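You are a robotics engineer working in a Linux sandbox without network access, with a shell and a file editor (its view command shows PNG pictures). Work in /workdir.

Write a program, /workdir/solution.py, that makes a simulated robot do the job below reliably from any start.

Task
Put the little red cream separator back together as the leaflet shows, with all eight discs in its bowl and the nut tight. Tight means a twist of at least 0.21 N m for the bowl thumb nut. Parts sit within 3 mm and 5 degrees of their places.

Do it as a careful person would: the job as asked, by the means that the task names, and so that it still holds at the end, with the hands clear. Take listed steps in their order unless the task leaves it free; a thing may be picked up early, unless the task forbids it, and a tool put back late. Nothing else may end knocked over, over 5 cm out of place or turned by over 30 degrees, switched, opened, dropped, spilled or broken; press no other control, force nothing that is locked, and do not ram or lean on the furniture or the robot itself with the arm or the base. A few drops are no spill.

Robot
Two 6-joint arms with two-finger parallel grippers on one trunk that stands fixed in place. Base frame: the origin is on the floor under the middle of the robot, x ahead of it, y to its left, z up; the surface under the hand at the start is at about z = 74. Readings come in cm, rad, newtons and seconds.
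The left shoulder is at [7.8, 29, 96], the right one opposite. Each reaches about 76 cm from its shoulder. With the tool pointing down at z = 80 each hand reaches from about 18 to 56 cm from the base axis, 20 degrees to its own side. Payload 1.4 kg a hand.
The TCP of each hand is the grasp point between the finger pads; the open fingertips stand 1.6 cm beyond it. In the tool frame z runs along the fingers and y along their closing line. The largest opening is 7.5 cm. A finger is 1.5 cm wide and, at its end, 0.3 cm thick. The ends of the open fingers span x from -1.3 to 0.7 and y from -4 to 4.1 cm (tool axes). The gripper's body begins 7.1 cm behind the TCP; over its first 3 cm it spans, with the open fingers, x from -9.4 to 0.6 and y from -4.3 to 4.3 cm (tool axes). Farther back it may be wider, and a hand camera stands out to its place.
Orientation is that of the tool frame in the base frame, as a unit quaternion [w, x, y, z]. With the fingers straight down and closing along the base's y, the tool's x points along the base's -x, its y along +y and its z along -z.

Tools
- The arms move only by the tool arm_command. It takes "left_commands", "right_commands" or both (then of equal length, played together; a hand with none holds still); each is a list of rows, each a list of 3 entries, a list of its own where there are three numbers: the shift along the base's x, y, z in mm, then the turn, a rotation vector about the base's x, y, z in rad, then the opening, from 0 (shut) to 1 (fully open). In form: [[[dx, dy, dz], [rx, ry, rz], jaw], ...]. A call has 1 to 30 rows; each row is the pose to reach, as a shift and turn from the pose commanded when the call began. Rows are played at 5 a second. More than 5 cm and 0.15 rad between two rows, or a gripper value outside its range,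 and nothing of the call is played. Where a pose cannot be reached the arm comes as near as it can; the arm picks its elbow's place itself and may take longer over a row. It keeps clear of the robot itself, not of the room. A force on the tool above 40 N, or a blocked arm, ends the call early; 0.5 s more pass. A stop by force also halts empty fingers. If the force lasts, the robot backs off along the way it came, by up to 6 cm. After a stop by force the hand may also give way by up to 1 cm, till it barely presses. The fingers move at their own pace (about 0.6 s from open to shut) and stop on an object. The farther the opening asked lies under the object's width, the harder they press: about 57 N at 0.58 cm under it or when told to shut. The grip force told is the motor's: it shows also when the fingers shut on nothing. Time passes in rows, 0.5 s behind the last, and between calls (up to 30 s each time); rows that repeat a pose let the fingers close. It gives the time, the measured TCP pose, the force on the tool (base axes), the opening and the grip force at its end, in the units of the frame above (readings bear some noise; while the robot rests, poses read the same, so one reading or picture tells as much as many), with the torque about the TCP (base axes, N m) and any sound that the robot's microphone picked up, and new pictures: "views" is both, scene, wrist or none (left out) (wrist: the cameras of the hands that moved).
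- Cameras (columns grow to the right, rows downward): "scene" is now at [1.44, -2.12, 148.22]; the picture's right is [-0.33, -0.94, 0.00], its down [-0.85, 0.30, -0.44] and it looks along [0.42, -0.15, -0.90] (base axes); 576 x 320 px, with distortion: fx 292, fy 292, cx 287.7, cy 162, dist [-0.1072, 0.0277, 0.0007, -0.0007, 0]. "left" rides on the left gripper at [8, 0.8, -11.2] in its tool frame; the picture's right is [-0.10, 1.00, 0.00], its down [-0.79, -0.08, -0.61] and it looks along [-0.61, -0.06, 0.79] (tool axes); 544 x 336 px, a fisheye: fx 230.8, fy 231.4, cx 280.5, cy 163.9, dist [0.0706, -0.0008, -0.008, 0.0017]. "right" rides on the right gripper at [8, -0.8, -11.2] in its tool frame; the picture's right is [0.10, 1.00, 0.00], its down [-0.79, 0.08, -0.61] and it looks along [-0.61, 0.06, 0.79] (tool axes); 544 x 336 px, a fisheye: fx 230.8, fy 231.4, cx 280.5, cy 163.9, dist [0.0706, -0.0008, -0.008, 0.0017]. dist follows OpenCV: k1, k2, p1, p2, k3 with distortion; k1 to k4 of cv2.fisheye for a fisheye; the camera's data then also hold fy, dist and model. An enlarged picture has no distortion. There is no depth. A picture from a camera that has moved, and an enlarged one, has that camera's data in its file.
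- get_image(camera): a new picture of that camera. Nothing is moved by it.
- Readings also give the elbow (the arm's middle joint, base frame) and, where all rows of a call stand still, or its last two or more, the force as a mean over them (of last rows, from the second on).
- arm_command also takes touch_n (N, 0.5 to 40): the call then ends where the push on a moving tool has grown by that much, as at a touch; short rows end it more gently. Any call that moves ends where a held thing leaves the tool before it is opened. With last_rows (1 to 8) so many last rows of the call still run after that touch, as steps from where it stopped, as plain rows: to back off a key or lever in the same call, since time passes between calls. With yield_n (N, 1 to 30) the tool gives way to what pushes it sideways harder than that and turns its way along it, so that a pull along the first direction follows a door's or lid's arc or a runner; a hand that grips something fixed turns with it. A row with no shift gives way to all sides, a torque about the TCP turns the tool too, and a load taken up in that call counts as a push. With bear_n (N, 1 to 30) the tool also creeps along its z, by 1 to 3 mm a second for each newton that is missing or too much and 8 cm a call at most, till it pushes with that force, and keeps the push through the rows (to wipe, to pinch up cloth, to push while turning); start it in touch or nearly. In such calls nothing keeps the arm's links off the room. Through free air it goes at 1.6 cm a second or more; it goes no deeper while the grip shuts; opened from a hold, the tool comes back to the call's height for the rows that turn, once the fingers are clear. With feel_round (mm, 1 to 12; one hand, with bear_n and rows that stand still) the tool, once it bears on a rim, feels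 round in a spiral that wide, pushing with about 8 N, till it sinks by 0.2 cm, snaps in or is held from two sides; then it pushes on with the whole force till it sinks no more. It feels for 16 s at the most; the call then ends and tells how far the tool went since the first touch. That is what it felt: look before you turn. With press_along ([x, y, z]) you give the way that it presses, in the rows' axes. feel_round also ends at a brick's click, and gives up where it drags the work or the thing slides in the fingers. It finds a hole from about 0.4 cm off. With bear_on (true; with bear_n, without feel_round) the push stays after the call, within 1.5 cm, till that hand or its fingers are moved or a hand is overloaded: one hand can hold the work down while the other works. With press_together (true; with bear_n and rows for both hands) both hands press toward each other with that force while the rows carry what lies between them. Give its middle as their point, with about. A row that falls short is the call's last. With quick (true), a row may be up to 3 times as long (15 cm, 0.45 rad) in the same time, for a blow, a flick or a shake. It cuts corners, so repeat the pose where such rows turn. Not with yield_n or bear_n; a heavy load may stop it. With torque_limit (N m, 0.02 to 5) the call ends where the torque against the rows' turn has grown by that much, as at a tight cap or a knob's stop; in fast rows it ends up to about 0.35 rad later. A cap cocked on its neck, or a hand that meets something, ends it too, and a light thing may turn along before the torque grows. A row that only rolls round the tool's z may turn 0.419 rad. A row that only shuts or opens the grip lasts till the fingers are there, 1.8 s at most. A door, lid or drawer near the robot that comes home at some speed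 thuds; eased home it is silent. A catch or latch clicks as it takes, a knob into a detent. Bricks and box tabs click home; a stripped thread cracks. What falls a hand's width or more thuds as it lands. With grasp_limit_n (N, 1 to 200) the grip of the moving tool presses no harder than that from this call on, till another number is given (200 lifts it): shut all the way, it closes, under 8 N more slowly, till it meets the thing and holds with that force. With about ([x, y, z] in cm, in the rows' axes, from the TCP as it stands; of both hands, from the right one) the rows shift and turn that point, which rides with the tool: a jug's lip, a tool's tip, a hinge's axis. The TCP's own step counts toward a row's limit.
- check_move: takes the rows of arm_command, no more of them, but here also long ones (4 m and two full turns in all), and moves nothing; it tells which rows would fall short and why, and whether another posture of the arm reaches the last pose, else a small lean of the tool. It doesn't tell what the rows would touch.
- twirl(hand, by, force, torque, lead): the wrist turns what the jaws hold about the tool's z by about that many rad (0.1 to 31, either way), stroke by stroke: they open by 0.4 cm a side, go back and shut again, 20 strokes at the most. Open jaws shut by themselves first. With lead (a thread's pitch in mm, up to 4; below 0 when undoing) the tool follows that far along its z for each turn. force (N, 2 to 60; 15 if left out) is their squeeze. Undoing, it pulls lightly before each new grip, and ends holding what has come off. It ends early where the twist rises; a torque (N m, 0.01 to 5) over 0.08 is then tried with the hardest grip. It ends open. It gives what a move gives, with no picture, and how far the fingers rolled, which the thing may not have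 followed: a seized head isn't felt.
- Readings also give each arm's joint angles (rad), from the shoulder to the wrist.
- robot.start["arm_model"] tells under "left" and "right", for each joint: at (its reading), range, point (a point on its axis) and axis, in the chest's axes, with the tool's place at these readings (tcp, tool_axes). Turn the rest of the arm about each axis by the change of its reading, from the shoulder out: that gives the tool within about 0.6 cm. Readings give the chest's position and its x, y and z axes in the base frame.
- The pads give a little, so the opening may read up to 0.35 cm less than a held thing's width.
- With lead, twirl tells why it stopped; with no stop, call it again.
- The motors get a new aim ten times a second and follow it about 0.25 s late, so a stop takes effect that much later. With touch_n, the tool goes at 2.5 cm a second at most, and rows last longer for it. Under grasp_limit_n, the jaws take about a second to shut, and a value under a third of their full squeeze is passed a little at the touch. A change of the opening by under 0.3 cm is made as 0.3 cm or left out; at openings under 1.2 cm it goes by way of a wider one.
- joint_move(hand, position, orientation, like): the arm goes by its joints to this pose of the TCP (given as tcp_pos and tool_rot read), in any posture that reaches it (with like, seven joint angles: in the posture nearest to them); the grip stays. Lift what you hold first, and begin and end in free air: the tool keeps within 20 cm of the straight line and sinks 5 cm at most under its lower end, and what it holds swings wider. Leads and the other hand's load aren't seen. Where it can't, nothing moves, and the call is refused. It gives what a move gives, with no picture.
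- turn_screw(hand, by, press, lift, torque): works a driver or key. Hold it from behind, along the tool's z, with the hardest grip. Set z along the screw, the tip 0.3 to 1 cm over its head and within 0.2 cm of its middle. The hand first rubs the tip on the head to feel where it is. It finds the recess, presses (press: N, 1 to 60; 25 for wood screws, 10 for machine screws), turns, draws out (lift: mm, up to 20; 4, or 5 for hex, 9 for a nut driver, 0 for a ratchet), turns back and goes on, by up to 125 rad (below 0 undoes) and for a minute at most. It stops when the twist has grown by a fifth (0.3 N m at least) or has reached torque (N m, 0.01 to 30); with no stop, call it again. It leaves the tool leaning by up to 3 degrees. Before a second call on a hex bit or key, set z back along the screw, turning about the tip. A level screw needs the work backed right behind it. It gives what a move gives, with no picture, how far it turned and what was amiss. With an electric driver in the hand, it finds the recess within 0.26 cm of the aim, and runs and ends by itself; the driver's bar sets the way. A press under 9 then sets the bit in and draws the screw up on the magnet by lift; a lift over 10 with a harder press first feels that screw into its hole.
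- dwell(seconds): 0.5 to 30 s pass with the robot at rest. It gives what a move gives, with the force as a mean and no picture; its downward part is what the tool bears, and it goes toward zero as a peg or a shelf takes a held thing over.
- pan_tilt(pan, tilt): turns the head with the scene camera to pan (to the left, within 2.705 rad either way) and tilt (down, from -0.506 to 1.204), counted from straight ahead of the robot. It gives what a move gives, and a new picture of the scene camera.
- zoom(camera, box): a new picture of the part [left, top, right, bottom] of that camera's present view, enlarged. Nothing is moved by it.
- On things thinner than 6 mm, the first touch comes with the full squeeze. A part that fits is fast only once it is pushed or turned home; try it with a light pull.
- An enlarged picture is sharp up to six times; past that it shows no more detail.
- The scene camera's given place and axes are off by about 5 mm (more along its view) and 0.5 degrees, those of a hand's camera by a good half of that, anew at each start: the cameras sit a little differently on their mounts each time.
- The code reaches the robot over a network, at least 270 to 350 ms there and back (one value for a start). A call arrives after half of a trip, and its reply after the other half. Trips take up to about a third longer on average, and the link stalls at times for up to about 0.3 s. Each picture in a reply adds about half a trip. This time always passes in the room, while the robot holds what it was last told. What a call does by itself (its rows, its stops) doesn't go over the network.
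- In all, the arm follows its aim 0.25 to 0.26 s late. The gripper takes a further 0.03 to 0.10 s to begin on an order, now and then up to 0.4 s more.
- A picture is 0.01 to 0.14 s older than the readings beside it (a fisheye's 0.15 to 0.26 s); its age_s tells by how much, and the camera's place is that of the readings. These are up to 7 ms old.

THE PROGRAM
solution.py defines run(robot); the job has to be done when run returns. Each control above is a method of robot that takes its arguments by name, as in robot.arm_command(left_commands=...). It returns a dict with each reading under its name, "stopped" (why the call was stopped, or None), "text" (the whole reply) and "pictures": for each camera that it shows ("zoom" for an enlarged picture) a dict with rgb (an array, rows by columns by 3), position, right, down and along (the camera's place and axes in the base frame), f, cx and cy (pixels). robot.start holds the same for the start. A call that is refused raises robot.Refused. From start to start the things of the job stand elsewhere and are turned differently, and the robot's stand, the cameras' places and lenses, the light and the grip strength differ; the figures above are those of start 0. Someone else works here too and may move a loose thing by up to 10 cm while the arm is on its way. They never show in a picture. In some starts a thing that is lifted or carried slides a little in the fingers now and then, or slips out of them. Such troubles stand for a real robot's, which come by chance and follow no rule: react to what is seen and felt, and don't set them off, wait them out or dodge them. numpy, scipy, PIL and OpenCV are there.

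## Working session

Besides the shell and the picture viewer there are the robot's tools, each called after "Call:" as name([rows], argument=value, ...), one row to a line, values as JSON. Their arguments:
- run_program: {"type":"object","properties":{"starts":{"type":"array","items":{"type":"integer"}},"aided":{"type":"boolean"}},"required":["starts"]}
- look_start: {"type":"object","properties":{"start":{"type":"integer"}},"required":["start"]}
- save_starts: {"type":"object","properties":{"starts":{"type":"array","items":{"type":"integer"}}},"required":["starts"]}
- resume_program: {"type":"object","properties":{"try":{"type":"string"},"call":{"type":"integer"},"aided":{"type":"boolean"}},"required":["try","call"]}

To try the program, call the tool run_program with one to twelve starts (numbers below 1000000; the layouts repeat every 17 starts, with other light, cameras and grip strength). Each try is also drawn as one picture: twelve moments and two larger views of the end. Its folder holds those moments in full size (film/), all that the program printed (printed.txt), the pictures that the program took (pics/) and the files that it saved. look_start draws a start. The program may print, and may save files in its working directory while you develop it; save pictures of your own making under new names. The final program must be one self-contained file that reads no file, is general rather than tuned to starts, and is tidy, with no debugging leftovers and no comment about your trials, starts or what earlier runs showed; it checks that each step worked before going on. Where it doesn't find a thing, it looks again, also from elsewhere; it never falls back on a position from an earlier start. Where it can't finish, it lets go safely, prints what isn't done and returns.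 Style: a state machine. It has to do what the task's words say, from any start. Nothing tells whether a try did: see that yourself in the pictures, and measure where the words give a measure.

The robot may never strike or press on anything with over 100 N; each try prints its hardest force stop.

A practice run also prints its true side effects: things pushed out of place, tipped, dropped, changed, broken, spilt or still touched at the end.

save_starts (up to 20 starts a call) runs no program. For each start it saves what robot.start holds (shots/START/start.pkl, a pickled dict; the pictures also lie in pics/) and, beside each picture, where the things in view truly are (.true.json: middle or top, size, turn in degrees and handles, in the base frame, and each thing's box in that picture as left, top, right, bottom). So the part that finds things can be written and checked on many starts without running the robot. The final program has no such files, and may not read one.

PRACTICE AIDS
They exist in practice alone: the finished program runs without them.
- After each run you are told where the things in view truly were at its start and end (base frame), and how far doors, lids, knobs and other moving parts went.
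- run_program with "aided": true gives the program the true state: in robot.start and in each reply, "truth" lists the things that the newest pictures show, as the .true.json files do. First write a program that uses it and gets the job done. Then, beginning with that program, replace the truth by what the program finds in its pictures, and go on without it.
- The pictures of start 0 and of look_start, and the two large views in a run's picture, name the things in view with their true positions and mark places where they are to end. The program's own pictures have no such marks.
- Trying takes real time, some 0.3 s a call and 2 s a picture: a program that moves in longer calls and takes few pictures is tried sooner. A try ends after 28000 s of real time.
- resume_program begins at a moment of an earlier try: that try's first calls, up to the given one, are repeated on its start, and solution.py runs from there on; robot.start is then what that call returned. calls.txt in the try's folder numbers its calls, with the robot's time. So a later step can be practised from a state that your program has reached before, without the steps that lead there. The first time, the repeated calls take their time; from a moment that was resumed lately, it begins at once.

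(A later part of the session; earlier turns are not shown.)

```bash
cd /workdir; cat dev/src/e_world.py dev/src/f_plan.py
```

```text
# ---------------------------------------------------------------- the things on the table

GOOD_FIT = 0.42     # share of an outline that has to lie on edges


class Part(Body):
    """A part with its estimated pose."""

    def __init__(self, kind, T):
        super().__init__(kind.pieces, T)
        self.kind = kind
        self.holder = None
        self.seated = False

    def correct(self, step):
        self.T = motion(step, self.position) @ self.T
        if self.holder:
            self.holder.T[:2, 3] = self.position[:2]

    def rates(self, pivot):
        return {self: carried(pivot - self.position)}


class World:
    """Where the parts are, kept up to date from pictures."""

    def __init__(self, robot):
        self.belief = Belief()
        self.head = Head(robot, self.belief)
        self.arms = [Arm(robot, side, self.belief) for side in ("left", "right")]
        self.parts, self.fixtures = [], []
        self.bracing = {}       # the arm that holds the bowl still, with its tool pose

    def of_kind(self, kind):
        return [part for part in self.parts if part.kind is kind]

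    @property
    def stand(self):
        return self.of_kind(STAND)[0]

    def put_in_holder(self, part):
        part.holder = Body(part.kind.holder, pose((*part.position[:2], MAT)) @ spin(yaw_of(self.stand.T)))

    def take_out(self, part):
        """The part is no longer where the map has it; its holder stays."""
        self.parts.remove(part)
        if part.holder:
            self.fixtures.append(part.holder)
        part.holder = None

    def bodies(self, without=()):
        holders = [part.holder for part in self.parts if part.holder]
        return [body for body in self.parts + holders + self.fixtures if body not in without]

    def screens(self, picture, subjects):
        """What may hide the subjects in the picture."""
        def cone(body):
            way = body.middle - picture.eye
            return way, np.linalg.norm(body.points() - body.middle, axis=1).max() / np.linalg.norm(way)

        cones = [cone(subject) for subject in subjects]
        screens = [body for body in self.bodies(subjects) for way, size in [cone(body)]
                   if any(angle_between(way, other) < size + other_size for other, other_size in cones)]
        hands = [arm for arm in self.arms if arm is picture.source or arm in self.bracing]
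        return screens + [gripper_body(arm.tool, arm.width) for arm in hands]

    def seen_rates(self, picture, part, pivot):
        """How errors make the part seem displaced in the picture."""
        rates = {member: -block for member, block in picture.source.camera_rates(pivot).items()}
        return {**rates, **(part.rates(pivot) if part else {})}

    @staticmethod
    def fit_noise(picture, pivot):
        way = pivot - picture.eye
        distance = np.linalg.norm(way)
        return spread(np.array([0.001, 0.001, 0.003]) * distance, 0.3 * DEG, swing(UP, way))

    def take_in(self, picture, rates, prior, fit):
        self.belief.update(rates, prior, fit)
        picture.T = picture.source.camera

    def observe(self, picture, part, others=(), tries=2):
        """Fits a part to the picture and learns from it if the fit is good."""
        pivot = part.middle
        rates = self.seen_rates(picture, part, pivot)
        prior = self.belief.uncertainty(rates) + self.fit_noise(picture, pivot)
        fit = match(picture, [part], self.screens(picture, [part]) + list(others), pivot, prior, tries)
        if fit.support > GOOD_FIT:
            self.take_in(picture, rates, prior, fit)
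        return fit

    def in_view(self, picture, count):
        """The parts that show best in the picture."""
        parts = [part for part in self.parts if picture.shows(picture.project(part.middle), 15)
                 and (part.middle - picture.eye) @ picture.T[:3, 2] > 3]
        parts.sort(key=lambda part: np.linalg.norm(part.middle - picture.eye) / np.sqrt(part.kind.shape.radius))
        return parts[:count]

    def locate_camera(self, picture):
        """Finds a camera's pose from all the parts that it shows.  Returns whether that worked."""
        parts = self.in_view(picture, 9)
        if not parts:
            return False
        pivot = np.mean([part.middle for part in parts], 0)
        rates = self.seen_rates(picture, None, pivot)
        noise = spread(0.3, 0.7 * DEG)
        prior = self.belief.uncertainty({**rates, **self.stand.rates(pivot)}) + noise
        fit = match(picture, parts, self.screens(picture, parts), pivot, prior, tries=6)
        if fit.support < 0.3:
            return False
        self.take_in(picture, {**rates, **self.stand.rates(pivot)}, prior, fit)
        return sum(self.observe(picture, part, tries=1).support > GOOD_FIT for part in parts[:6]) >= 2

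    # ------------------------------------------------------------ finding parts

    @staticmethod
    def resting_spread(part, leaning):
        turns = 3 * DEG if len(part.pieces) > 1 else 0.01 * DEG
        if leaning:
            return spread([0.5, 0.5, 0.35], [7 * DEG, 7 * DEG, turns])
        return spread([0.5, 0.5, 0.1 if part.kind is BASE else 0.03], [0.3 * DEG, 0.3 * DEG, turns])

    @staticmethod
    def turned_right(picture, kind, T):
        """The pose, turned so that a spout's tube or the stand's label lies where the picture has it."""
        if len(kind.pieces) == 1:
            return T
        angles = np.arange(-180, 180, 2) * DEG
        if kind is STAND:
            angles, colour = np.arange(120, 241) * DEG, "red"
            points = Lathe.revolve((5.45, 4), np.linspace(-32, 32, 33) * DEG)
        else:
            colour = kind.colour
            points = np.array([(x, y, 2.5 - x / 9) for x in np.arange(6, 11.1, 0.5) for y in (-0.5, 0, 0.5)])
        poses = T @ spin(angles)
        places = apply_all(poses, points)
        shown = picture.coloured(picture.project(places), colour) != (kind is STAND)
        hidden = Body(solid(kind.shape), T).hides(places.reshape(-1, 3), picture.eye).reshape(shown.shape)
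        scores = np.where(hidden, 0.4, shown).mean(1)
        return poses[np.convolve(np.pad(scores, 3, "wrap"), np.ones(7), "valid").argmax()]

    def sightings(self, picture, kind, centre, reach, leaning):
        """Parts of a kind that the picture seems to show round the centre, each with its support."""
        level = centre * [1, 1, 0] + UP * (MAT + (0 if leaning else kind.rest))
        guesses = [pose(level)]
        if leaning:
            guesses += [raised(pose(level, turn(13 * DEG * Lathe.revolve((1, 0), angle))), -0.2)
                        for angle in np.arange(6) * 60 * DEG]
        found = []
        for guess in guesses:
            for T in search(picture, kind, guess, reach, 1 if leaning else kind.count + 1):
                part = Part(kind, self.turned_right(picture, kind, T))
                if kind.holder and not leaning:
                    self.put_in_holder(part)
                screens = self.screens(picture, [part]) + ([part.holder] if part.holder else [])
                screens = [body for body in screens if getattr(body, "kind", None) is not kind]
                prior = self.resting_spread(part, leaning) + self.fit_noise(picture, part.middle)
                fit = match(picture, [part], screens, part.middle, prior, tries=int(leaning))
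                shown = fit.count / len(part.outline(picture.eye)[0])
                if fit.support > GOOD_FIT and shown > 0.45:
                    part.T = motion(fit.twist, part.middle) @ part.T
                    found.append((fit.support - 0.1 * (1 - shown), part, picture, leaning))
        return found

    def missing(self):
        return [kind for kind in KINDS if len(self.of_kind(kind)) < kind.count]

    def admit(self, sightings):
        """Takes the best sightings of missing parts whose places are free into the map."""
        for _, part, picture, leaning in sorted(sightings, key=lambda sighting: -sighting[0]):
            radius = part.kind.shape.radius
            free = all(np.linalg.norm((other.position - part.position)[:2]) > 0.75 * (other.kind.shape.radius + radius)
                       for other in self.parts)
            if free and part.kind in self.missing():
                picture.T = picture.source.camera
                if not leaning:
                    part.T = pose((*part.position[:2], MAT + part.kind.rest)) @ spin(yaw_of(part.T))
                self.parts.append(part)
                self.belief.renew(part, self.resting_spread(part, leaning))
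                self.observe(picture, part, tries=1)

    def find_in(self, pictures, centre, reach):
        """Looks for all missing parts: first upright, then leaning."""
        for leaning in (False, True):
            self.admit([sighting for kind in self.missing() for picture in pictures
                        for sighting in self.sightings(picture, kind, centre, reach, leaning)])
        return not self.missing()

# ---------------------------------------------------------------- choosing grips and ways

HEADINGS = np.arange(-180, 180, 10) * DEG
TILTS = np.arange(0, 61, 5) * DEG
CRUISE = MAT + 12.5         # nothing loose stands this tall
DECK = (16.5, 86.5)         # front and top of the plate that bears the arms


@dataclass
class Plan:
    cost: float
    arm: Arm
    hold: np.ndarray        # the tool in the part's frame
    target: np.ndarray      # the part where it is put
    contact: np.ndarray     # where the pads touch the part, in the tool frame


def clearance(world, points, radii=0.0, without=()):
    """For each row of points, the least gap between balls round them and the things in the room."""
    front = world.stand.position[0] + 19.5 + 0.2 * (points[..., 2] - TABLE)
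    leaflet = np.max([front - points[..., 0], np.abs(points[..., 1] - world.stand.position[1]) - 20,
                      points[..., 2] - 104], 0)
    gaps = (leaflet - radii).min(-1)
    low, high = points.reshape(-1, 3).min(0), points.reshape(-1, 3).max(0)
    for body in world.bodies(without):
        if np.linalg.norm(np.clip(body.middle, low, high) - body.middle) < 19:
            gaps = np.minimum(gaps, (body.distance(points) - radii).min(-1))
    return gaps


def robot_clearance(world, arm, points, radii):
    """For each row of points, the least gap between balls round them and the rest of the robot."""
    gaps = [np.maximum(points[..., 0] - DECK[0], points[..., 2] - DECK[1]),
            np.maximum(np.linalg.norm((points - arm.turret)[..., :2], axis=-1) - 5.5, points[..., 2] - 101)]
    for other, tool in world.bracing.items():
        if other is not arm:
            (centres,), sizes = other.balls(tool[None])
            fingers = apply(tool, finger_points(GRIPS[HOOD].width))
            centres, sizes = np.vstack([centres, fingers]), np.r_[sizes, np.full(len(fingers), 0.3)]
            gaps.append((np.linalg.norm(points[..., None, :] - centres, axis=-1) - sizes).min(-1))
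    return (np.min(gaps, 0) - radii).min(-1)


def hand_clearance(world, arm, tools, opening, touched=()):
    """Gap round the hand and wrist at each of the tool poses.  The fingers may come near what is touched."""
    centres, radii = arm.balls(tools)
    fingers = apply_all(tools, finger_points(opening))
    return np.min([clearance(world, centres, radii), clearance(world, fingers, without=touched),
                   robot_clearance(world, arm, centres, radii), robot_clearance(world, arm, fingers, 0.0),
                   (centres[..., 2] - radii).min(1) - MAT], 0)


def holds(grip, side):
    """Tool poses in a part's frame: tilts by headings."""
    axes = tool_axes(*[angles.ravel() for angles in np.meshgrid(HEADINGS, TILTS)])
    contacts = np.repeat([pad_contact(grip.depth, tilt) for tilt in TILTS], len(HEADINGS), 0)
    return pose(UP * grip.height + side * grip.wall * axes[:, :, 1], axes) @ pose(-contacts)


def pose_costs(world, arm, tools, rise, opening, touched):
    """How awkward it is to come down by rise to each of the tool poses; infinite where it can't be done."""
    q, margin = arm.joints_for(tools)
    margin = np.minimum(margin, arm.joints_for(raised(tools, rise))[1])
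    costs = np.full(len(tools), np.inf)
    able = margin > 0.03
    if able.any():
        gap = hand_clearance(world, arm, tools[able], opening, touched)
        twisted = q[able, 5] ** 2 + 4 * (q[able, 4] - np.pi / 2) ** 2
        costs[able] = np.where(gap > 0.2, 4 * np.maximum(1 - margin[able] / 0.3, 0) ** 2
                               + 4 * np.maximum(1.3 - gap, 0) ** 2 + 0.6 * twisted, np.inf)
    return costs.reshape(-1, len(HEADINGS))


def pick_rise(part):
    """Height over the grip from which the hand looks at a part, and by which it lifts it."""
    return max(part.kind.shape.height - GRIPS[part.kind].height + 3.0, 4.5 if part.kind is PLUG else 3.5)


def best_plan(world, arm, part, target, rise, beneath, keep_bearing, failed):
    """The best way for the arm to take the part to the target, onto the parts beneath, or None.

    Grips like those of the plans that have failed count as worse.
    """
    grip = GRIPS[part.kind]
    touched = [part, part.holder]
    touched += beneath if np.linalg.norm((part.position - target[:3, 3])[:2]) < 3 else []
    best = None
    for side in (-1, 1) if grip.wall else (1,):
        tools = holds(grip, side)
        picks = pose_costs(world, arm, part.T @ tools, pick_rise(part), grip.opening, touched)
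        puts = pose_costs(world, arm, target @ tools, rise, grip.opening, beneath + [part])
        costs = picks + (puts if keep_bearing else puts.min(1, keepdims=True))
        costs += ((TILTS[:, None] / DEG - grip.tilt) / 15) ** 2
        for plan in failed:
            alike = np.linalg.norm(tools[:, :3, :3] - plan.hold[:3, :3], axis=(1, 2)) < 0.5
            costs += 2.0 * (plan.arm is arm) * alike.reshape(costs.shape)
        if part.kind is RING and part.holder:
            askew = np.abs(np.cos(HEADINGS + yaw_of(part.T) - yaw_of(part.holder.T)))
            costs += np.where(askew < 0.6, 30 * askew ** 2, np.inf)     # the fingers have to close between its bars
        if len(part.pieces) > 1:
            costs[:, -side * np.sin(HEADINGS) > 0.9] = np.inf
        tilt, heading = np.unravel_index(costs.argmin(), costs.shape)
        if costs[tilt, heading] < (best.cost if best else np.inf):
            turned = 0.0 if keep_bearing else HEADINGS[puts[tilt].argmin()] - HEADINGS[heading]
            best = Plan(costs[tilt, heading], arm, tools[tilt * len(HEADINGS) + heading], target @ spin(turned),
                        pad_contact(grip.depth, TILTS[tilt]))
    return best


def best_stroke(world, arm, nut, touched):
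    """The worth and the tool poses, in the nut's frame, of the arm's best clockwise stroke round the nut."""
    grip, best = GRIPS[NUT], (0.0, None)
    tools = holds(grip, 1).reshape(len(TILTS), len(HEADINGS), 4, 4)[TILTS < 40 * DEG]
    costs = pose_costs(world, arm, nut @ tools.reshape(-1, 4, 4), 2.5, grip.opening, touched)
    for tilt, first in zip(*np.nonzero(costs < 6)):
        turns = np.arange(first, first - 19, -1)
        turns = turns[:np.r_[costs[tilt, turns] < 6, False].argmin()]
        worth = (len(turns) - 1) * (1 - 0.08 * costs[tilt, turns].mean()) * np.cos(TILTS[tilt])
        best = max(best, (worth, tools[tilt, turns]), key=lambda option: option[0])
    return best


def best_brace(world, hood, nut, touched):
    """The arm that holds the hood from the side, its tool pose in the hood's frame, and the arm that turns the nut."""
    best = 0.0, None
    for (arm, turner), tilt in itertools.product((world.arms, world.arms[::-1]), (80, 85, 90)):
        tools = pose(UP * 3.3, tool_axes(HEADINGS, tilt * DEG))
        costs, = pose_costs(world, arm, hood.T @ tools, 5.0, FULL_OPENING, [hood])
        if costs.min() < np.inf:
            world.bracing = {arm: hood.T @ tools[costs.argmin()]}
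            worth = best_stroke(world, turner, nut, touched)[0] / (1 + 0.06 * costs.min())
            best = max(best, (worth, (arm, tools[costs.argmin()], turner)), key=lambda option: option[0])
            world.bracing = {}
    return best[1]


def route(world, arm, goal, load=None):
    """Legs that go up, across and down to the goal, as low as is safe.  load: a held body, in the tool frame."""
    start = arm.tool
    tips = np.vstack([finger_points(arm.width)] + ([load.points()] if load else []))
    best = -np.inf, None
    for extra in np.arange(0, 25, 3):
        rises = [np.clip(CRUISE + extra - apply(T, tips)[:, 2].min(), 0, 25) for T in (start, goal)]
        if np.linalg.norm((goal - start)[:2, 3]) < 2.5:
            rises = [extra, extra]
        rises[1] = max(rises[1], 2.0 if load else 0.0)
        legs = [(raised(start, rises[0]), True, FAST), (raised(goal, rises[1]), False, FAST), (goal, True, BRISK)]
        joints = arm.trajectory(legs)
        tools = arm.calibration.true_poses(np.linspace(joints[:-1], joints[1:], 3)[:2].reshape(-1, 6), 0.0)
        tools = np.concatenate([[start, goal], tools])
        gaps = np.minimum(hand_clearance(world, arm, tools, arm.width), clearance(world, apply_all(tools, tips)))
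        away = [np.linalg.norm((tools - T)[:, :2, 3], axis=1) for T in (start, goal)]
        spare = (gaps - np.min([gaps[k] - 0.3 + 0.5 * away[k] for k in (0, 1)], 0).clip(None, 2.5)).min()
        if spare >= 0:
            return legs
        best = max(best, (spare, legs), key=lambda option: option[0])
    return best[1]
```

```bash
cd /workdir; cat dev/src/g_job.py
```

```text
# ---------------------------------------------------------------- the job

class Failure(Exception):
    """The job can't go on."""


def lined_up(T, target, keep_bearing):
    """The target, turned about its axis to be nearest to the pose unless its bearing matters."""
    return target if keep_bearing else pose(target[:3, 3], swing(T[:3, 2], target[:3, 2]) @ T[:3, :3])


class Job:
    """A state machine: each state is a method that returns the next state."""

    def __init__(self, robot):
        self.robot = robot
        self.world = World(robot)
        self.steps = list(STEPS)
        self.arm = self.part = self.plan = None
        self.load = None            # the held part, in the tool frame
        self.stroke = None          # tool poses round the nut
        self.attempts, self.failed_plans = 0, []

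    def note(self, *what):
        pass

    @property
    def step(self):
        return self.steps[0]

    @property
    def grip(self):
        return GRIPS[self.step.kind]

    @property
    def tower(self):
        return [part for part in self.world.parts if part.seated]

    @property
    def support(self):
        return self.world.of_kind(self.step.on)[0]

    @property
    def held(self):
        pieces = self.load.pieces
        if self.part.kind is RING:      # it may be squashed between the fingers
            across, squash = self.plan.hold[:3, 1], 1 - (self.arm.width + 0.15) / (2 * RING.shape.radius)
            pieces = [(RING.shape, pose(rotation=np.eye(3) - squash * np.outer(across, across)))]
        return Body(pieces, self.arm.tool @ self.load.T)

    def seat(self, height=0.0):
        """Where the part of this step belongs, or a pose that much higher."""
        seat = self.support.T @ pose(UP * (self.step.height + height))
        if self.step.bearing is not None:
            seat = seat @ spin(yaw_of(self.world.stand.T) + self.step.bearing - yaw_of(seat))
        return seat

    def clear_height(self):
        """Height over the seat at which the part passes over the tower."""
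        return max(part.top for part in self.tower) - self.seat()[2, 3] + 1.2

    def tool_over_seat(self, height):
        return lined_up(self.held.T, self.seat(height), self.step.bearing is not None) @ inverse(self.load.T)

    def grips(self):
        """Tells by the opening whether the fingers are shut on the part."""
        width = self.arm.width
        return -0.45 < width - self.grip.width < 0.25 or self.part.kind is RING and 2.0 < width < 6.0

    def setback(self, what):
        """Counts an attempt at this step that has failed."""
        self.note("setback", what)
        self.attempts += 1
        if self.attempts > 11:
            raise Failure(f"the {self.step.kind.name} {what}")

    # ------------------------------------------------------------ moves

    def travel(self, arm, goal, **options):
        if arm.move(route(self.world, arm, goal, self.load if arm is self.arm else None), **options):
            raise Blocked

    def park(self, arm):
        if np.linalg.norm((arm.tool - arm.parked())[:3, 3]) > 3:
            self.travel(arm, arm.parked())

    def take_over(self, arm):
        """Makes this arm the one that works."""
        for other in self.world.arms:
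            if other is not arm:
                self.arm = other
                self.park(other)
        self.arm = arm
        if not arm.calibrated:
            self.calibrate(arm)

    def calibrate(self, arm):
        """Looks at the table from a few sides to learn the arm's errors."""
        stand, side = self.world.stand.position, np.sign(arm.turret[1])
        height = max(body.top for body in self.world.bodies()) + 10
        fingers_found, views = False, 0
        for aside, back, turned, tilt in ((22, 8, 25, 15), (5, 9, -20, 25), (15, 14, 0, 20), (10, 5, 10, 30)):
            way = (stand + [0, side * aside, 0] - arm.turret) * [1, 1, 0]
            place = arm.turret * [1, 1, 0] + unit(way) * min(np.linalg.norm(way) - back, 44) + UP * height
            heading = np.arctan2(way[1], way[0]) - side * turned * DEG
            arm.move(route(self.world, arm, pose(place, tool_axes(heading, tilt * DEG))), FULL_OPENING)
            fingers_found = fingers_found or arm.find_fingers()
            views += fingers_found and self.world.locate_camera(arm.look_round())
            if views == 2:
                arm.calibrated = True
                return
        raise Failure(f"the {arm.side} hand's camera can't find its bearings")

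    def lower(self, height, speed=SLOW):
        """Lowers the held part to a height over its seat; the soft arm limits the push.  Returns the height reached."""
        self.arm.move([(self.tool_over_seat(height), True, speed)], free=False)
        self.note("descend", height, twist_to(self.tool_over_seat(0), self.arm.tool))
        return (self.held.position - self.seat()[:3, 3])[2]

    def let_go(self, arm, opening, rise):
        """Opens the hand and draws it up."""
        arm.set_opening(opening, 2)
        arm.move([(raised(arm.tool, 1.5), True, SLOW), (raised(arm.tool, rise), True, BRISK)])

    # ------------------------------------------------------------ measurements

    def measure_held(self):
        """Measures the tower and the held part in one picture.  Returns whether both were seen."""
        world, arm = self.world, self.arm
        if not self.grips():
            raise Slipped
        rim = [part for part in self.tower if part.kind.shape.radius > 5][-1]
        crown = rim.points()
        picture = arm.look(np.vstack([self.held.points(), crown[crown[:, 2] > rim.top - 0.5]]))
        fits = [world.observe(picture, part, [self.held]) for part in dict.fromkeys([rim, self.support, self.tower[-1]])]
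        pivot = apply(arm.tool, self.plan.contact)
        for scale in (1, 3):
            prior = spread(np.array([0.2, 0.04, 0.2]) * scale, np.array([1, 3, 1]) * scale * DEG, arm.tool[:3, :3])
            fit = match(picture, [self.held], world.screens(picture, [self.held]), pivot, prior, tries=3)
            if fit.support > GOOD_FIT:
                self.load.T = inverse(arm.tool) @ motion(fit.twist, pivot) @ self.held.T
                break
        self.note("measure", picture, fits, fit)
        return fit.support > GOOD_FIT and any(fit.support > GOOD_FIT for fit in fits)

    def measure_placed(self):
        """Measures the part that was let go.  Returns how far it is off its seat, or None if it isn't seen."""
        world, part = self.world, self.part
        rim = [other for other in self.tower if other.kind.shape.radius > 5][-1]
        crown = rim.points()
        picture = self.arm.look(np.vstack([part.points(), crown[crown[:, 2] > rim.top - 0.5]]))
        if part in world.parts:
            world.parts.remove(part)
        for mark in dict.fromkeys([rim, self.support, self.tower[-1]]):
            world.observe(picture, mark, [part])
        world.parts.append(part)
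        for scale in (1, 3):
            turns = 3 * DEG if len(part.pieces) > 1 else 0.01 * DEG
            noise = spread(np.array([0.12, 0.12, 0.25]) * scale, [2 * DEG * scale, 2 * DEG * scale, turns])
            world.belief.renew(part, noise, self.support.rates(part.position))
            fit = world.observe(picture, part, tries=3)
            if fit.support > GOOD_FIT:
                break
        miss = twist_to(lined_up(part.T, self.seat(), self.step.bearing is not None), part.T)
        self.note("verify", picture, fit, miss)
        return miss if fit.support > GOOD_FIT else None

    # ------------------------------------------------------------ states: finding the parts

    def survey(self):
        world = self.world
        for arm in world.arms:
            arm.move([(arm.parked(), False, FAST)])
        for pan in (-0.15, 0.5, -0.8):
            for guess in search(world.head.aim(pan, 1.0), STAND, pose((45, 0, MAT)), (30, 55), 2):
                centre = guess[:3, 3]
                pictures = [world.head.look(centre + [1, 0, 1], 60)]
                world.admit(world.sightings(pictures[0], STAND, centre, (6, 6), False))
                if world.parts:
                    world.stand.seated = True
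                    pictures += [world.head.look(centre + [1, aside, 1], 60) for aside in (27, -32)]
                    world.find_in(pictures, centre, (28, 56))
                    return self.look_elsewhere if world.missing() else self.choose
        raise Failure("the stand is not found")

    def look_around(self):
        """Looks for a lost part near its last place."""
        if self.part in self.world.parts:
            self.world.take_out(self.part)
        self.park(self.arm)
        centre = self.part.position * [1, 1, 0] + UP * MAT
        picture = self.world.head.look(centre, 50)
        found = self.world.find_in([picture], centre, (14, 14))
        self.note("around", picture, found)
        return self.choose if found else self.look_elsewhere

    def look_elsewhere(self):
        world = self.world
        for offset in ((-14, 34), (14, 34), (-14, -42), (12, -42), (-14, 0), (14, 0), (0, 58), (0, -64)):
            centre = world.stand.position + (*offset, 1)
            if world.find_in([world.head.look(centre, 60)], centre, (20, 30)):
                return self.choose
        raise Failure("not found: " + ", ".join(kind.name for kind in world.missing()))

    # ------------------------------------------------------------ states: taking a part to its seat

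    def choose(self):
        """Picks the part, the arm and the grip for the next step."""
        if not self.steps:
            return self.finish
        world, step = self.world, self.step
        parts = [part for part in world.of_kind(step.kind) if not part.seated]
        self.part = min(parts, key=lambda part: np.linalg.norm(part.position - world.stand.position))
        lowest = 0.0 if step.floor is None else step.floor + self.grip.depth - self.grip.height
        plans = [best_plan(world, arm, self.part, self.seat(lowest), self.clear_height() - lowest + 0.5, self.tower,
                           step.bearing is not None, self.failed_plans) for arm in world.arms]
        if not any(plans):
            raise Failure(f"no arm can bring the {step.kind.name} to its place")
        self.plan = min(filter(None, plans), key=lambda plan: plan.cost + (plan.arm is not self.arm))
        ready = self.plan.arm.calibrated
        self.take_over(self.plan.arm)
        return self.approach if ready else self.choose

    def approach(self):
        """Brings the open hand over the part and measures where that is."""
        world, arm, part = self.world, self.arm, self.part
        self.travel(arm, raised(part.T @ self.plan.hold, pick_rise(part)), opening=self.grip.opening)
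        picture = arm.look(part.points())
        fit = world.observe(picture, part, tries=3)
        self.note("approach", picture, fit)
        if fit.support < GOOD_FIT:
            self.setback("is not where it was")
            self.failed_plans.append(self.plan)
            return self.look_around
        return self.grasp

    def grasp(self):
        world, arm, part, grip = self.world, self.arm, self.part, self.grip
        goal = part.T @ self.plan.hold
        high, low = [part.T @ raised(self.plan.hold, height)
                     for height in (pick_rise(part) - 0.5, part.kind.shape.height - grip.height + grip.depth + 0.4)]
        if arm.move([(high, True, BRISK), (low, True, BRISK)]):
            raise Blocked
        arm.settle(low, (0.2, 0.6))
        arm.move([(goal, True, 0.8)], free=False)
        self.note("descend", twist_to(goal, arm.tool))
        if arm.tool[2, 3] - goal[2, 3] < 0.7:
            arm.settle(goal, (0.12, 0.2), 2)
            self.note("at grip", twist_to(goal, arm.tool))
            arm.set_opening(0, 2, grasp_limit_n=grip.force)
            self.note("closed", arm.width)
            if self.grips():
                return self.lift
        self.setback("can't be gripped")
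        self.failed_plans.append(self.plan)
        self.let_go(arm, grip.opening, pick_rise(part))
        world.belief.loosen(part, world.resting_spread(part, True))
        return self.choose

    def lift(self):
        world, arm, part = self.world, self.arm, self.part
        world.take_out(part)
        contact = self.plan.contact
        slip = apply(inverse(arm.tool) @ part.T @ self.plan.hold, contact) - contact
        self.load = Body(part.pieces, pose(slip * [1, 0, 1]) @ inverse(self.plan.hold))
        arm.move([(raised(arm.tool, pick_rise(part)), True, 1.0)])
        self.note("lifted", arm.width)
        if not self.grips():
            raise Slipped
        return self.carry

    def carry(self):
        target = lined_up(self.plan.target, self.seat(self.clear_height()), self.step.bearing is not None)
        self.travel(self.arm, target @ inverse(self.load.T))
        return self.align

    def align(self):
        """Lines the part up with its seat and brings it to just over the seat's mouth."""
        if not self.measure_held():
            self.setback("is not seen over its seat")
            return self.put_back
        self.arm.move([(self.tool_over_seat(self.clear_height() - 0.3), True, SLOW),
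                       (self.tool_over_seat(self.step.mouth + 0.8), True, 1.0)])
        return self.aim

    def aim(self):
        height = self.step.mouth + 0.8
        for _ in range(3):
            self.measure_held()
            miss = twist_to(self.held.T, self.tool_over_seat(height) @ self.load.T)
            self.arm.settle(self.tool_over_seat(height), (0.07, 0.35))
            self.note("aim", miss, twist_to(self.held.T, self.tool_over_seat(height) @ self.load.T))
            if np.linalg.norm(miss[:2]) < 0.4 and np.linalg.norm(miss[3:]) < 3 * DEG:
                break
        return self.insert

    def insert(self):
        """Lowers the part.  Where it lands on a rim, it is lifted and aimed anew."""
        step = self.step
        if step.floor is None:
            stages = [(-0.5, np.clip(step.mouth / 2, 0.35, 0.6))]
        else:
            under = self.held.position[2] - apply(self.arm.tool, finger_points(self.arm.width))[:, 2].min()
            lowest = step.floor + max(under, 0)
            stages = [(lowest, lowest + 0.9)]
        if step.mouth - 1.1 > stages[0][0] + 0.5:
            stages.insert(0, (step.mouth - 1.1, step.mouth - 0.5))
        for (height, bar), speed in zip(stages, (SLOW, 1.0)):
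            reached = self.lower(height, speed)
            if reached > bar:
                self.setback("does not go onto its seat")
                self.arm.move([(self.tool_over_seat(max(step.mouth, reached) + 0.8), True, SLOW)])
                return self.aim
        if step.kind is RING:
            self.arm.settle(self.tool_over_seat(height), (0.1, 0.2), 2)
            self.note("settled", twist_to(self.tool_over_seat(0), self.arm.tool))
        return self.release

    def release(self):
        self.part.T = lined_up(self.held.T, self.seat(), False)
        rise = max(self.clear_height() + 0.5 - (self.held.position - self.part.position)[2], pick_rise(self.part))
        self.load = None
        self.let_go(self.arm, self.grip.opening, rise)
        return self.verify

    def verify(self):
        """Looks whether the part sits on its seat; if not, it is taken up again."""
        miss = self.measure_placed()
        if miss is None:
            self.setback("is not seen on its seat")
            return self.look_around
        if (np.linalg.norm(miss[:2]) > 0.3 or abs(miss[2]) > self.step.play
                or np.linalg.norm(miss[3:5]) > 4 * DEG or abs(miss[5]) > 3 * DEG):
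            self.setback("does not sit right")
            return self.choose
        return self.brace if self.part.kind is NUT else self.next_step

    def next_step(self):
        self.part.seated = True
        self.attempts, self.failed_plans = 0, []
        self.steps.pop(0)
        return self.choose

    # ------------------------------------------------------------ states: tightening the nut

    def nut_frame(self):
        """The pose of the nut for which the fingers are set; they cover it all along the thread."""
        return self.seat(0.2 - THREAD)

    def brace(self):
        """One hand takes hold of the hood, for the bowl spins freely on its spindle."""
        world, hood = self.world, self.world.of_kind(HOOD)[0]
        best = best_brace(world, hood, self.nut_frame(), self.tower + [self.part])
        if not best:
            raise Failure("the hands can't get at the bowl to tighten the nut")
        arm, hold, turner = best
        self.note("brace", arm.side, angle_between(hold[:3, 2], -UP) / DEG)
        if not turner.calibrated:
            self.take_over(turner)
        self.take_over(arm)
        for height in (5.0, 2.0):
            self.travel(arm, raised(hood.T @ hold, height), opening=FULL_OPENING)
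            picture = arm.look(np.vstack([hood.points(), self.part.points(), raised(hood.T, -3)[:3, 3]]))
            fits = [world.observe(picture, part, tries=3) for part in (world.stand, hood)]
            self.note("hover", picture, fits)
        arm.move([(hood.T @ hold, True, 0.8)])
        arm.settle(hood.T @ hold, (0.08, 0.3))
        self.note("at grip", twist_to(hood.T @ hold, arm.tool))
        arm.set_opening(0, 2, grasp_limit_n=30)
        self.note("closed", arm.width, twist_to(hood.T @ hold, arm.tool))
        world.bracing = {arm: arm.tool}
        if abs(arm.width - GRIPS[HOOD].width) > 0.45:
            self.setback("can't be tightened: the bowl is not held")
            self.unbrace()
            return self.brace
        arm.move([(raised(hood.T @ hold, -0.6), True, SLOW)], free=False)
        self.note("descend", twist_to(hood.T @ hold, arm.tool))
        self.arm = turner
        return self.reach_nut

    def unbrace(self):
        arm, = self.world.bracing
        arm.move([(arm.tool, True, SLOW)], free=False)
        self.let_go(arm, FULL_OPENING, 7.0)
        self.world.bracing = {}

    def reach_nut(self):
        _, self.stroke = best_stroke(self.world, self.arm, self.nut_frame(), self.tower + [self.part])
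        if self.stroke is None:
            raise Failure("the hands can't get at the bowl to tighten the nut")
        self.note("stroke", self.arm.side, len(self.stroke), angle_between(self.stroke[0][:3, 2], -UP) / DEG)
        self.travel(self.arm, raised(self.nut_frame() @ self.stroke[0], 3.5), opening=self.grip.opening)
        self.measure_placed()
        return self.screw

    def twist(self, force, torque, speed, steps=None):
        """One stroke and the way back.  Returns the angle after which the torque was reached, or None."""
        arm, tools = self.arm, self.nut_frame() @ self.stroke[:steps]
        arm.move([(tools[0], True, 0.8)])
        arm.settle(tools[0], (0.12, 0.25), 2)
        arm.set_opening(0, 2, grasp_limit_n=force)
        self.note("closed", arm.width, arm.reply[arm.side + "_wrist_torque"])
        stopped = arm.move([(raised(tool, -0.5), True, speed) for tool in tools], free=False, torque_limit=torque)
        reached = int(np.argmin([np.linalg.norm(twist_to(arm.tool, tool)[3:]) for tool in tools]))
        self.note("twist", reached, arm.reply[arm.side + "_wrist_torque"], twist_to(tools[reached], arm.tool),
                  arm.reply[next(iter(self.world.bracing)).side + "_wrist_torque"])
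        arm.set_opening(self.grip.opening, 2)
        arm.move([(tool, True, FAST) for tool in tools[reached::-1]])
        return reached * 10 * DEG if stopped else None

    def screw(self):
        """Runs the nut down the thread."""
        for count in range(30):
            if self.twist(12, 0.15, FAST) is not None:
                break
            if count % 2 == 0:
                self.measure_placed()
        self.measure_placed()
        return self.tighten

    def tighten(self):
        for torque in (TIGHT, TIGHT):
            self.twist(35, torque, 1.0)
        self.measure_placed()
        self.arm.move([(raised(self.arm.tool, 4.0), True, BRISK)])
        self.park(self.arm)
        self.unbrace()
        return self.next_step

    # ------------------------------------------------------------ states: troubles and the end

    def recover(self):
        """The part has slipped out of the fingers."""
        self.setback("keeps slipping out of the fingers")
        if self.load:
            self.part.T, self.load = self.held.T, None
        self.let_go(self.arm, self.grip.opening, 2.0)
        return self.look_around

    def back_off(self):
        """The arm has met something or its own limits."""
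        self.setback("can't be reached")
        self.arm.move([(raised(self.arm.tool, 3.0), True, BRISK)])
        if self.load:
            return self.carry
        self.failed_plans.append(self.plan)
        return self.choose

    def put_back(self):
        """Sets the held part down where it was taken."""
        arm, part = self.arm, self.part
        goal = lined_up(part.T, part.T, True) @ inverse(self.load.T)
        arm.move(route(self.world, arm, raised(goal, pick_rise(part)), self.load))
        arm.settle(raised(goal, pick_rise(part)), (0.1, 0.4))
        arm.move([(goal, True, SLOW)], free=False)
        self.load = None
        self.let_go(arm, self.grip.opening, pick_rise(part))
        self.world.parts.append(part)
        self.world.belief.loosen(part, self.world.resting_spread(part, True))
        self.failed_plans.append(self.plan)
        return self.choose

    def finish(self):
        for arm in self.world.arms:
            self.park(arm)
        return None


def run(robot):
    job = Job(robot)
    state = job.survey
    try:
        while state:
            try:
                state = state()
            except Slipped:
                state = job.recover
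            except Blocked:
                state = job.back_off
    except Failure as failure:
        print("Not done:", failure)
```

```bash
cd /workdir; cat dev/dbg.py dev/x5.py dev/lg.sh dev/resume.sh; ls runs; dev/lg.sh 022_start11 | cut -c1-220 | head -120
```

```text
# ---- dev harness
import pickle, time, zlib, base64, traceback, io
np.set_printoptions(precision=2,suppress=True,linewidth=200)
class Counter:
    def __init__(s,robot,n=0): s._r=robot; s.n=n; s.start=robot.start; s.Refused=robot.Refused; s.clock=0
    def __getattr__(s,name):
        f=getattr(s._r,name)
        def g(**k):
            r=f(**k); REC.append((s.n+1,name,k,{a:b for a,b in r.items() if a!='pictures'})); s.n+=1; s.clock=r.get('clock',s.clock); s.truth=r.get('truth')
            if 'sound' in r.get('text','').lower() or 'heard' in r.get('text','').lower(): LOG.append(f"   [{s.n}] SOUND "+' | '.join(l for l in r['text'].split('\n') if 'sound' in l.lower() or 'heard' in l.lower())[:200])
            if r.get('stopped') and 'by as much as was asked' not in r['stopped']: LOG.append(f"   [{s.n}] STOP "+str(r['stopped'])[:200])
            return r
        return g
LOG=[]; REC=[]
def fmt(x):
    if isinstance(x,Fit): return 'fit(%.2f/%d %s %s)'%(x.support,x.count,x.twist[:3].round(2),(x.twist[3:]/DEG).round(1))
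    if isinstance(x,np.ndarray) and x.shape==(6,): return '%s %s'%(x[:3].round(2),(x[3:]/DEG).round(1))
    if isinstance(x,list): return ' '.join(fmt(y) for y in x)
    if isinstance(x,float): return '%.2f'%x
    return str(x)
TRUE_NAME={'thumb nut':'nut','float':'float','tank':'tank','plug':'plug'}
def truth_text(job,truth,what):
    if not truth or job.part is None: return ''
    if isinstance(truth,dict): truth=sum([v if isinstance(v,list) else [v] for v in truth.values()],[])
    body=job.held if job.load else job.part; name=job.part.kind.name
    c=[t for t in truth if isinstance(t,dict) and TRUE_NAME.get(name,name) in t.get('name','') and 'centre' in t and (name!='float' or 'chamber' not in t['name'])]
    if not c: return ''
    t=min(c,key=lambda t:np.linalg.norm(np.array(t['centre'])-body.middle))
    return ' T%s t%s y%s'%((np.array(t['centre'])-body.middle).round(2),t.get('tilt'),t.get('yaw'))+(' z%s'%t.get('foot_top_z') if what=='verify' else '')
def note(job,*what):
    n=job.robot.n; items=[]; tail=''
    for x in what:
        if isinstance(x,Picture):
            a=x.source if isinstance(x.source,Arm) else None
            d=dict(rgb=x.rgb,T=x.T.copy(),f=x.focal,c=x.centre,lens=x.lens,k=x.k,what=what[0],parts=[(p.kind.name,p.T.copy(),p.holder is not None) for p in job.world.parts],held=(job.part.kind.name,job.held.T) if job.load else None,tool=a.tool if a else None,width=a.width if a else None)
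            d['rgb']=cv2.imencode('.png',x.rgb)[1].tobytes(); d['truth']=job.robot.__dict__.get('truth')
            pickle.dump(d,open(f'p{n:04d}.pkl','wb')); tail=truth_text(job,d['truth'],what[0])
        else: items.append(fmt(x))
    a=job.arm
    if a is not None and what[0] in('descend','closed','lifted','inserted','twist'): items.append('F%s g%.0f'%(np.array(a.reply[a.side+'_force']).round(0),a.reply.get(a.side+'_grip_force',0)))
    LOG.append(f"  [{n} {job.robot.clock:.0f}s] "+' '.join(items)+tail)
Job.note=note
def statics():
    S={'k'+k.name:k for k in KINDS}; S.update({'p'+k.name:k.pieces for k in KINDS}); S.update({'s%d'%i:s for i,s in enumerate(STEPS)}); S.update(PEG=PEG,BARS=BARS,SOCKET=SOCKET,ringshape=RING.shape)
    S.update({'c'+n:v for n,v in globals().items() if isinstance(v,type) and n in('Job','World','Belief','Head','Arm','Part','Body','Plan','Kinematics','Calibration','Picture','Target','Stage')}); return S
def freeze(job):
    S={id(v):k for k,v in statics().items()}; S[id(job.robot)]='robot'
    class P(pickle.Pickler):
        def persistent_id(s,o):
            if isinstance(o,Picture): return 'view' if o is job.world.head.view else 'none'
            if isinstance(o,np.ndarray) and o.dtype==np.uint8 and o.ndim==3: return 'img%d,%d'%o.shape[:2]
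            return S.get(id(o))
    b=io.BytesIO(); v=job.world.head.view; pickle.dump(None if v is None else dict(position=v.T[:3,3],right=v.T[:3,0],down=v.T[:3,1],along=v.T[:3,2],f=v.focal[0],fy=v.focal[1],cx=v.centre[0],cy=v.centre[1],model=v.lens,dist=v.k),b); P(b).dump(job); return zlib.compress(b.getvalue())
def thaw(blob,robot):
    b=io.BytesIO(zlib.decompress(blob)); v=pickle.load(b); S=statics(); S['robot']=robot; S['none']=None
    if v: S['view']=Picture({**v,'rgb':np.zeros((320,576,3),np.uint8)})
    class U(pickle.Unpickler):
        def persistent_load(s,k): return np.zeros((*map(int,k[3:].split(',')),3),np.uint8) if k.startswith('img') else S[k]
    job=U(b).load()
    if v: S['view'].source=job.world.head
    return job
RESUME=None; STOP_AT=None; HOOK=None
def run(robot):
    if RESUME:
        n,name,blob=RESUME; robot=Counter(robot,n); job=thaw(base64.b64decode(blob),robot); state=getattr(job,name)
    else:
        robot=Counter(robot); job=Job(robot); state=job.survey
    t0=time.time(); end='done'
    try:
        if HOOK: state=HOOK(job,state)
        while state:
            name=state.__name__; k=len(STEPS)-len(job.steps)
            if name in('choose','insert','tighten','release','verify','grasp','align','aim','brace','reach_nut','screw'): open(f's{robot.n:04d}_{k}-{name}.bin','wb').write(freeze(job))
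            if name=='choose' and STOP_AT is not None and k>=STOP_AT: end='stopped'; break
            if name=='approach' and job.plan: LOG.append(f"== step {k} {job.step.kind.name} {job.arm.side} cost {job.plan.cost:.1f} tilt {angle_between(job.plan.hold[:3,2],-UP)/DEG:.0f} at {job.part.position}")
            elif name not in('choose','grasp','lift','carry','align','aim','insert','release','verify','next_step'): LOG.append('-> '+name)
            try: state=state()
            except Slipped: state=job.recover
            except Blocked: state=job.back_off; LOG.append('   '+' | '.join(l for l in job.arm.reply['text'].split('\n') if 'reach' in l)[:200])
            open('log.txt','w').write('\n'.join(LOG)+'\n')
    except Failure as f: end='FAILURE '+str(f)
    except Exception: end='CRASH '+traceback.format_exc()[-700:]
    pickle.dump((({a:b for a,b in robot.start.items() if a!='pictures'}),REC),open('rec.pkl','wb'))
    LOG.append(end); open('log.txt','w').write('\n'.join(LOG)+'\n')
    print(end,'| step',len(STEPS)-len(job.steps),'real %.0f s'%(time.time()-t0))
def where(job):
    t=job.robot.start['truth']
    if isinstance(t,dict): t=sum([v if isinstance(v,list) else [v] for v in t.values()],[])
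    return tuple(round(x) for x in [x for x in t if 'stand' in x['name']][0]['centre'][:2])
def HOOK(job,state):
    at=where(job)
    if at in((46,-10),(51,-15)): job.steps=STEPS[13:]
    else: job.steps=[s for s in STEPS[:13] if s.kind not in(DISC,DIVIDER)]
    if at==(41,-10):
        def tighten(self):
            for force,torque in ((35,.3),(35,.3),(60,.5),(60,.75),(60,1.1)):
                self.note('try',torque); self.twist(force,torque,1.0,8)
            self.measure_placed()
            return None
        Job.tighten=tighten
    return state
#!/bin/bash
# dev/lg.sh RUN [from-pattern] : compact log
sed -n "/${2:-.}/,\$p" /workdir/runs/$1/log.txt | grep -v 'travel None' | sed 's/-0\. /0 /g; s/-0\.\]/0]/g; s/\([0-9]\)\. /\1 /g; s/\([0-9]\)\.\]/\1]/g; s/\([ [(-]\)0\./\1./g; s/  */ /g; s/\[ /[/g; s/ \]/]/g' | cut -c1-230
#!/bin/bash
# usage: dev/resume.sh RUN CALL [extra files]
cd /workdir; f=$(ls runs/$1/s$(printf %04d $2)_*.bin | head -1); name=${f##*-}; name=${name%.bin}; shift 2
n=$(basename $f | cut -c2-5 | sed 's/^0*//')
echo "RESUME=($n,'$name','$(base64 -w0 $f)')" > /tmp/resume.py; dev/build.sh dev/dbg.py /tmp/resume.py "$@"; echo $f $(wc -c < solution.py)
002_start14
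003_start14
004_start14
005_start14
006_start0
007_start10
007_start11
007_start2
007_start6
008_start10
008_start2
008_start4
009_start4
010_start0
010_start4
011_start0
011_start2
011_start4
012_start0
013_start0
014_start0
015_start0
016_start0
017_start0
017_start4
017_start9
018_start0
018_start13
018_start4
018_start9
019_start13
020_start0
020_start13
020_start4
020_start9
021_start0
022_start0
022_start11
022_start14
022_start3
022_start4
-> survey
== step 15 bowl base left cost .9 tilt 25 at [60.01 12.57 74.91]
 [13 45s] approach fit(.67/349 [-.38 .19 -.39] [.2 .4 0]) T[-1.46 -.18 .18] t0 y-90.0
 [15 50s] descend [.06 .02 .35] [-.1 -.5 -.2] F[1 -1 0] g0
 [16 51s] at grip [0 .03 -.07] [-.1 0 0]
 [17 53s] closed 1.32 F[2 0 3] g35
 [18 56s] lifted 1.32 F[-5 1 -3] g34
 left hand out of reach, approached as far as the arm can: row 10 (row 10: joint 4 at its end (1 is at the shoulder); short by .8 cm and .017 rad)
-> back_off
 [19 59s] setback can't be reached
 [22 66s] measure fit(.70/315 [.14 -.21 .05] [-.3 -.2 .2]) fit(.60/298 [-.21 .18 -.02] [-.5 -.3 0]) T[-1.25 -.05 -.03] t2 y-109.0
 [24 69s] measure fit(.69/312 [-.04 -.08 -.02] [-.2 0 0]) fit(.61/298 [0 0 0] [0 0 0]) T[-1.21 -.1 -.05] t0 y-109.0
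 [28 74s] aim [-.15 -.05 -.07] [-.1 .2 0] [.07 -.07 .07] [-.2 -.1 0]
 [29 76s] descend .30 [-.1 .06 0] [.2 .3 0] F[6 -5 0] g34
 [30 78s] descend -.50 [-.06 .03 -.1] [.1 .2 0] F[5 -3 2] g34
 [33 82s] verify fit(.62/351 [-.01 -.05 0] [-.3 -.3 0]) [.01 -.06 .02] [-.3 -.3 0] T[-1.26 -.12 .01] t0 y-109.0 z[81.3, 91.0]
== step 16 bowl ring left cost 4.2 tilt 30 at [60.35 21.07 75.9]
 [35 90s] approach fit(.72/197 [-.24 -.03 -.02] [.2 0 .1]) T[-1.26 -.15 .02] t0 y-90.0
 [37 94s] descend [.04 .04 -.09] [0 -.3 0] F[12 0 -1] g0
 [37 94s] at grip [.04 .04 -.09] [0 -.3 0]
 [38 98s] closed 2.58 F[0 0 0] g15
 [39 100s] lifted 2.58 F[-4 0 -2] g15
 [41 105s] measure fit(.74/285 [-.02 0 -.03] [0 .1 0]) fit(.60/331 [0 .01 .01] [-.1 .1 0]) fit(.78/180 [-.06 .03 -.11] [.3 -.2 .8]) T[-1.32 -.05 -.01] t1 y-52.0
 [43 110s] measure fit(.71/318 [-.05 .06 -.07] [0 .1 .1]) fit(.65/263 [0 .01 -.01] [-.1 .1 0]) fit(.71/165 [-.17 .16 .11] [0 .6 0]) T[-1.12 -.18 -.12] t1 y-52.0
 [47 115s] aim [-.06 -.05 -.73] [.5 .6 0] [0 .09 -.11] [-.1 -.1 0]
 [48 116s] descend .48 [.04 -.08 .86] [-.3 -.2 0] F[2 -2 0] g17
 [49 117s] settled [.03 0 .54] [0 -.2 0]
 [54 124s] verify fit(.71/179 [.25 -.16 .29] [3 3.9 0]) [.21 -.13 .31] [2.9 3.9 0] T[-1.19 -.08 -.09] t5 y-52.0 z[83.6, 84.6]
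 [54 124s] setback does not sit right
== step 16 bowl ring left cost 1.5 tilt 30 at [51.58 -.72 84.02]
 [56 127s] approach fit(.73/169 [.02 .01 -.11] [.1 .2 0]) T[-1.21 -.07 -.06] t5 y-52.0
 [59 132s] descend [-.04 .05 -.01] [0 .4 .1] F[1 -1 0] g0
 [59 132s] at grip [-.04 .05 -.01] [0 .4 .1]
 [60 134s] closed 6.08 F[1 -1 1] g15
 [61 136s] lifted 6.03 F[8 -6 -1] g15
 [63 139s] measure fit(.73/288 [-.01 -.11 .04] [-.2 0 0]) fit(.02/314 [0 0 -.01] [0 0 0]) fit(.56/182 [.64 -.52 -.27] [-2.1 -2.5 0]) T[-1.67 .31 .25] t2 y-47.0
 [65 144s] measure fit(.64/334 [-.03 .02 -.05] [0 0 .1]) fit(.09/305 [-.02 -.01 -.01] [.1 -.2 0]) fit(.63/162 [.04 -.04 -.04] [-.2 -.4 0]) T[-1.74 .32 .22] t0 y-47.0
 [67 148s] aim [.01 .15 -.89] [.9 1.2 0] [.03 .06 -.01] [.1 0 0]
 [68 149s] descend .22 [.35 -.19 1.27] [-.5 -.7 0] F[5 -4 2] g16
 [68 149s] setback does not go onto its seat
 [70 151s] measure fit(.66/318 [.04 0 .05] [0 0 0]) fit(.10/289 [-.02 -.02 0] [.1 -.1 0]) fit(.63/164 [.01 -.01 -.01] [-.2 -.2 0]) T[-1.72 .32 .33] t2 y-47.0
 [71 153s] aim [-.05 -.06 -.19] [-.2 -.1 0] [-.02 -.04 -.03] [-.1 .1 0]
 [72 154s] descend .20 [.23 -.12 1.18] [-.4 -.7 0] F[2 -2 3] g16
 [72 154s] setback does not go onto its seat
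 [74 156s] measure fit(.65/325 [-.02 -.02 .04] [0 0 0]) fit(.12/308 [-.02 -.01 0] [.1 -.1 0]) fit(.63/164 [0 .01 .01] [-.2 -.1 .1]) T[-1.76 .36 .33] t2 y-47.0
 [75 158s] aim [-.1 -.02 -.38] [.1 .1 0] [-.05 .02 -.23] [.1 .2 0]
 [76 160s] descend .21 [.11 -.05 1.18] [-.4 -.5 0] F[-3 1 0] g16
 [76 160s] setback does not go onto its seat
 [78 161s] measure fit(.64/325 [-.09 .04 -.03] [0 .1 0]) fit(.10/299 [-.01 -.01 -.01] [.1 -.1 0]) fit(.63/165 [-.02 .01 .01] [.1 0 0]) T[-1.74 .39 .31] t2 y-47.0
 [79 163s] aim [.02 -.08 -.3] [-.1 -.1 0] [.02 -.07 -.28] [-.1 0 0]
 [80 165s] descend .22 [.21 -.11 1.2] [-.5 -.8 0] F[0 -1 1] g16
 [80 165s] setback does not go onto its seat
 [82 167s] measure fit(.64/326 [.02 -.04 0] [0 0 0]) fit(.10/302 [-.02 -.02 0] [.2 -.1 0]) fit(.64/164 [0 -.01 0] [0 .1 0]) T[-1.78 .32 .4] t2 y-47.0
 [83 169s] aim [-.12 .05 -.41] [.2 .1 0] [.04 -.05 -.12] [0 -.1 0]
 [84 170s] descend .22 [.15 -.08 1.25] [-.3 -.4 0] F[2 0 2] g16
 [84 170s] setback does not go onto its seat
 [86 172s] measure fit(.66/326 [.02 -.01 .01] [0 0 0]) fit(.08/309 [-.01 -.01 0] [.1 -.1 0]) fit(.64/164 [-.02 .01 .02] [0 -.2 0]) T[-1.74 .33 .35] t2 y-47.0
 [89 176s] aim [.03 -.04 -.37] [0 -.1 0] [-.02 -.06 .11] [0 .2 0]
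 [90 178s] descend .24 [.21 -.06 1.26] [-.3 -.7 0] F[3 -3 3] g16
 [90 178s] setback does not go onto its seat
 [92 179s] measure fit(.66/315 [.01 .02 .02] [0 0 0]) fit(.12/284 [0 -.03 .01] [.2 -.1 0]) fit(.64/164 [0 0 .01] [-.1 .1 0]) T[-1.75 .33 .39] t2 y-47.0
 [92 179s] aim [.02 -.04 -.12] [0 -.2 0] [.02 -.04 -.12] [0 -.2 0]
 [93 182s] descend .24 [.16 -.08 1.25] [-.3 -.3 0] F[0 0 -1] g16
 [93 182s] setback does not go onto its seat
 [95 183s] measure fit(.64/331 [0 0 .01] [0 0 0]) fit(.07/312 [-.01 -.02 -.01] [.1 -.1 0]) fit(.63/165 [.03 -.03 -.03] [-.2 -.2 -.1]) T[-1.77 .35 .41] t2 y-47.0
 [96 186s] aim [-.11 .08 -.6] [.1 -.1 0] [.04 -.01 -.09] [.1 -.2 0]
 [97 187s] descend .20 [.09 -.05 1.16] [-.3 -.5 0] F[4 -3 4] g16
 [97 187s] setback does not go onto its seat
 [99 189s] measure fit(.68/305 [0 .04 -.01] [0 0 0]) fit(.14/284 [.01 .01 -.01] [-.1 0 0]) fit(.64/165 [.01 -.01 -.01] [-.2 -.2 0]) T[-1.77 .32 .36] t2 y-47.0
 [103 195s] aim [.09 -.05 .05] [.1 .2 0] [.02 0 .1] [-.1 .1 0]
 [104 196s] descend .22 [.2 -.11 1.17] [-.2 -.3 0] F[-6 3 1] g16
 [104 196s] setback does not go onto its seat
 [106 198s] measure fit(.64/328 [-.02 -.01 -.02] [-.1 0 0]) fit(.10/304 [-.02 -.03 0] [.2 -.1 0]) fit(.63/165 [-.01 .01 .01] [0 0 0]) T[-1.78 .4 .43] t2 y-47.0
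 [110 203s] aim [-.11 .03 -.48] [-.3 -.1 0] [-.02 0 -.05] [0 0 0]
 [111 204s] descend .22 [.12 -.1 1.14] [-.4 -.4 0] F[0 -1 2] g16
 [111 204s] setback does not go onto its seat
 [113 206s] measure fit(.65/319 [.02 .01 -.01] [0 0 0]) fit(.11/289 [-.01 -.03 .01] [.2 -.1 0]) fit(.64/164 [-.02 .02 .01] [-.8 -1 0]) T[-1.72 .32 .41] t1 y-47.0
 [116 211s] aim [.04 -.05 -.2] [.8 1 0] [-.03 .01 .02] [-.1 -.2 0]
 [117 212s] descend .22 [.13 -.03 1.13] [-.2 -.4 0] F[3 -2 5] g17
 [117 212s] setback does not go onto its seat
FAILURE the bowl ring does not go onto its seat
```

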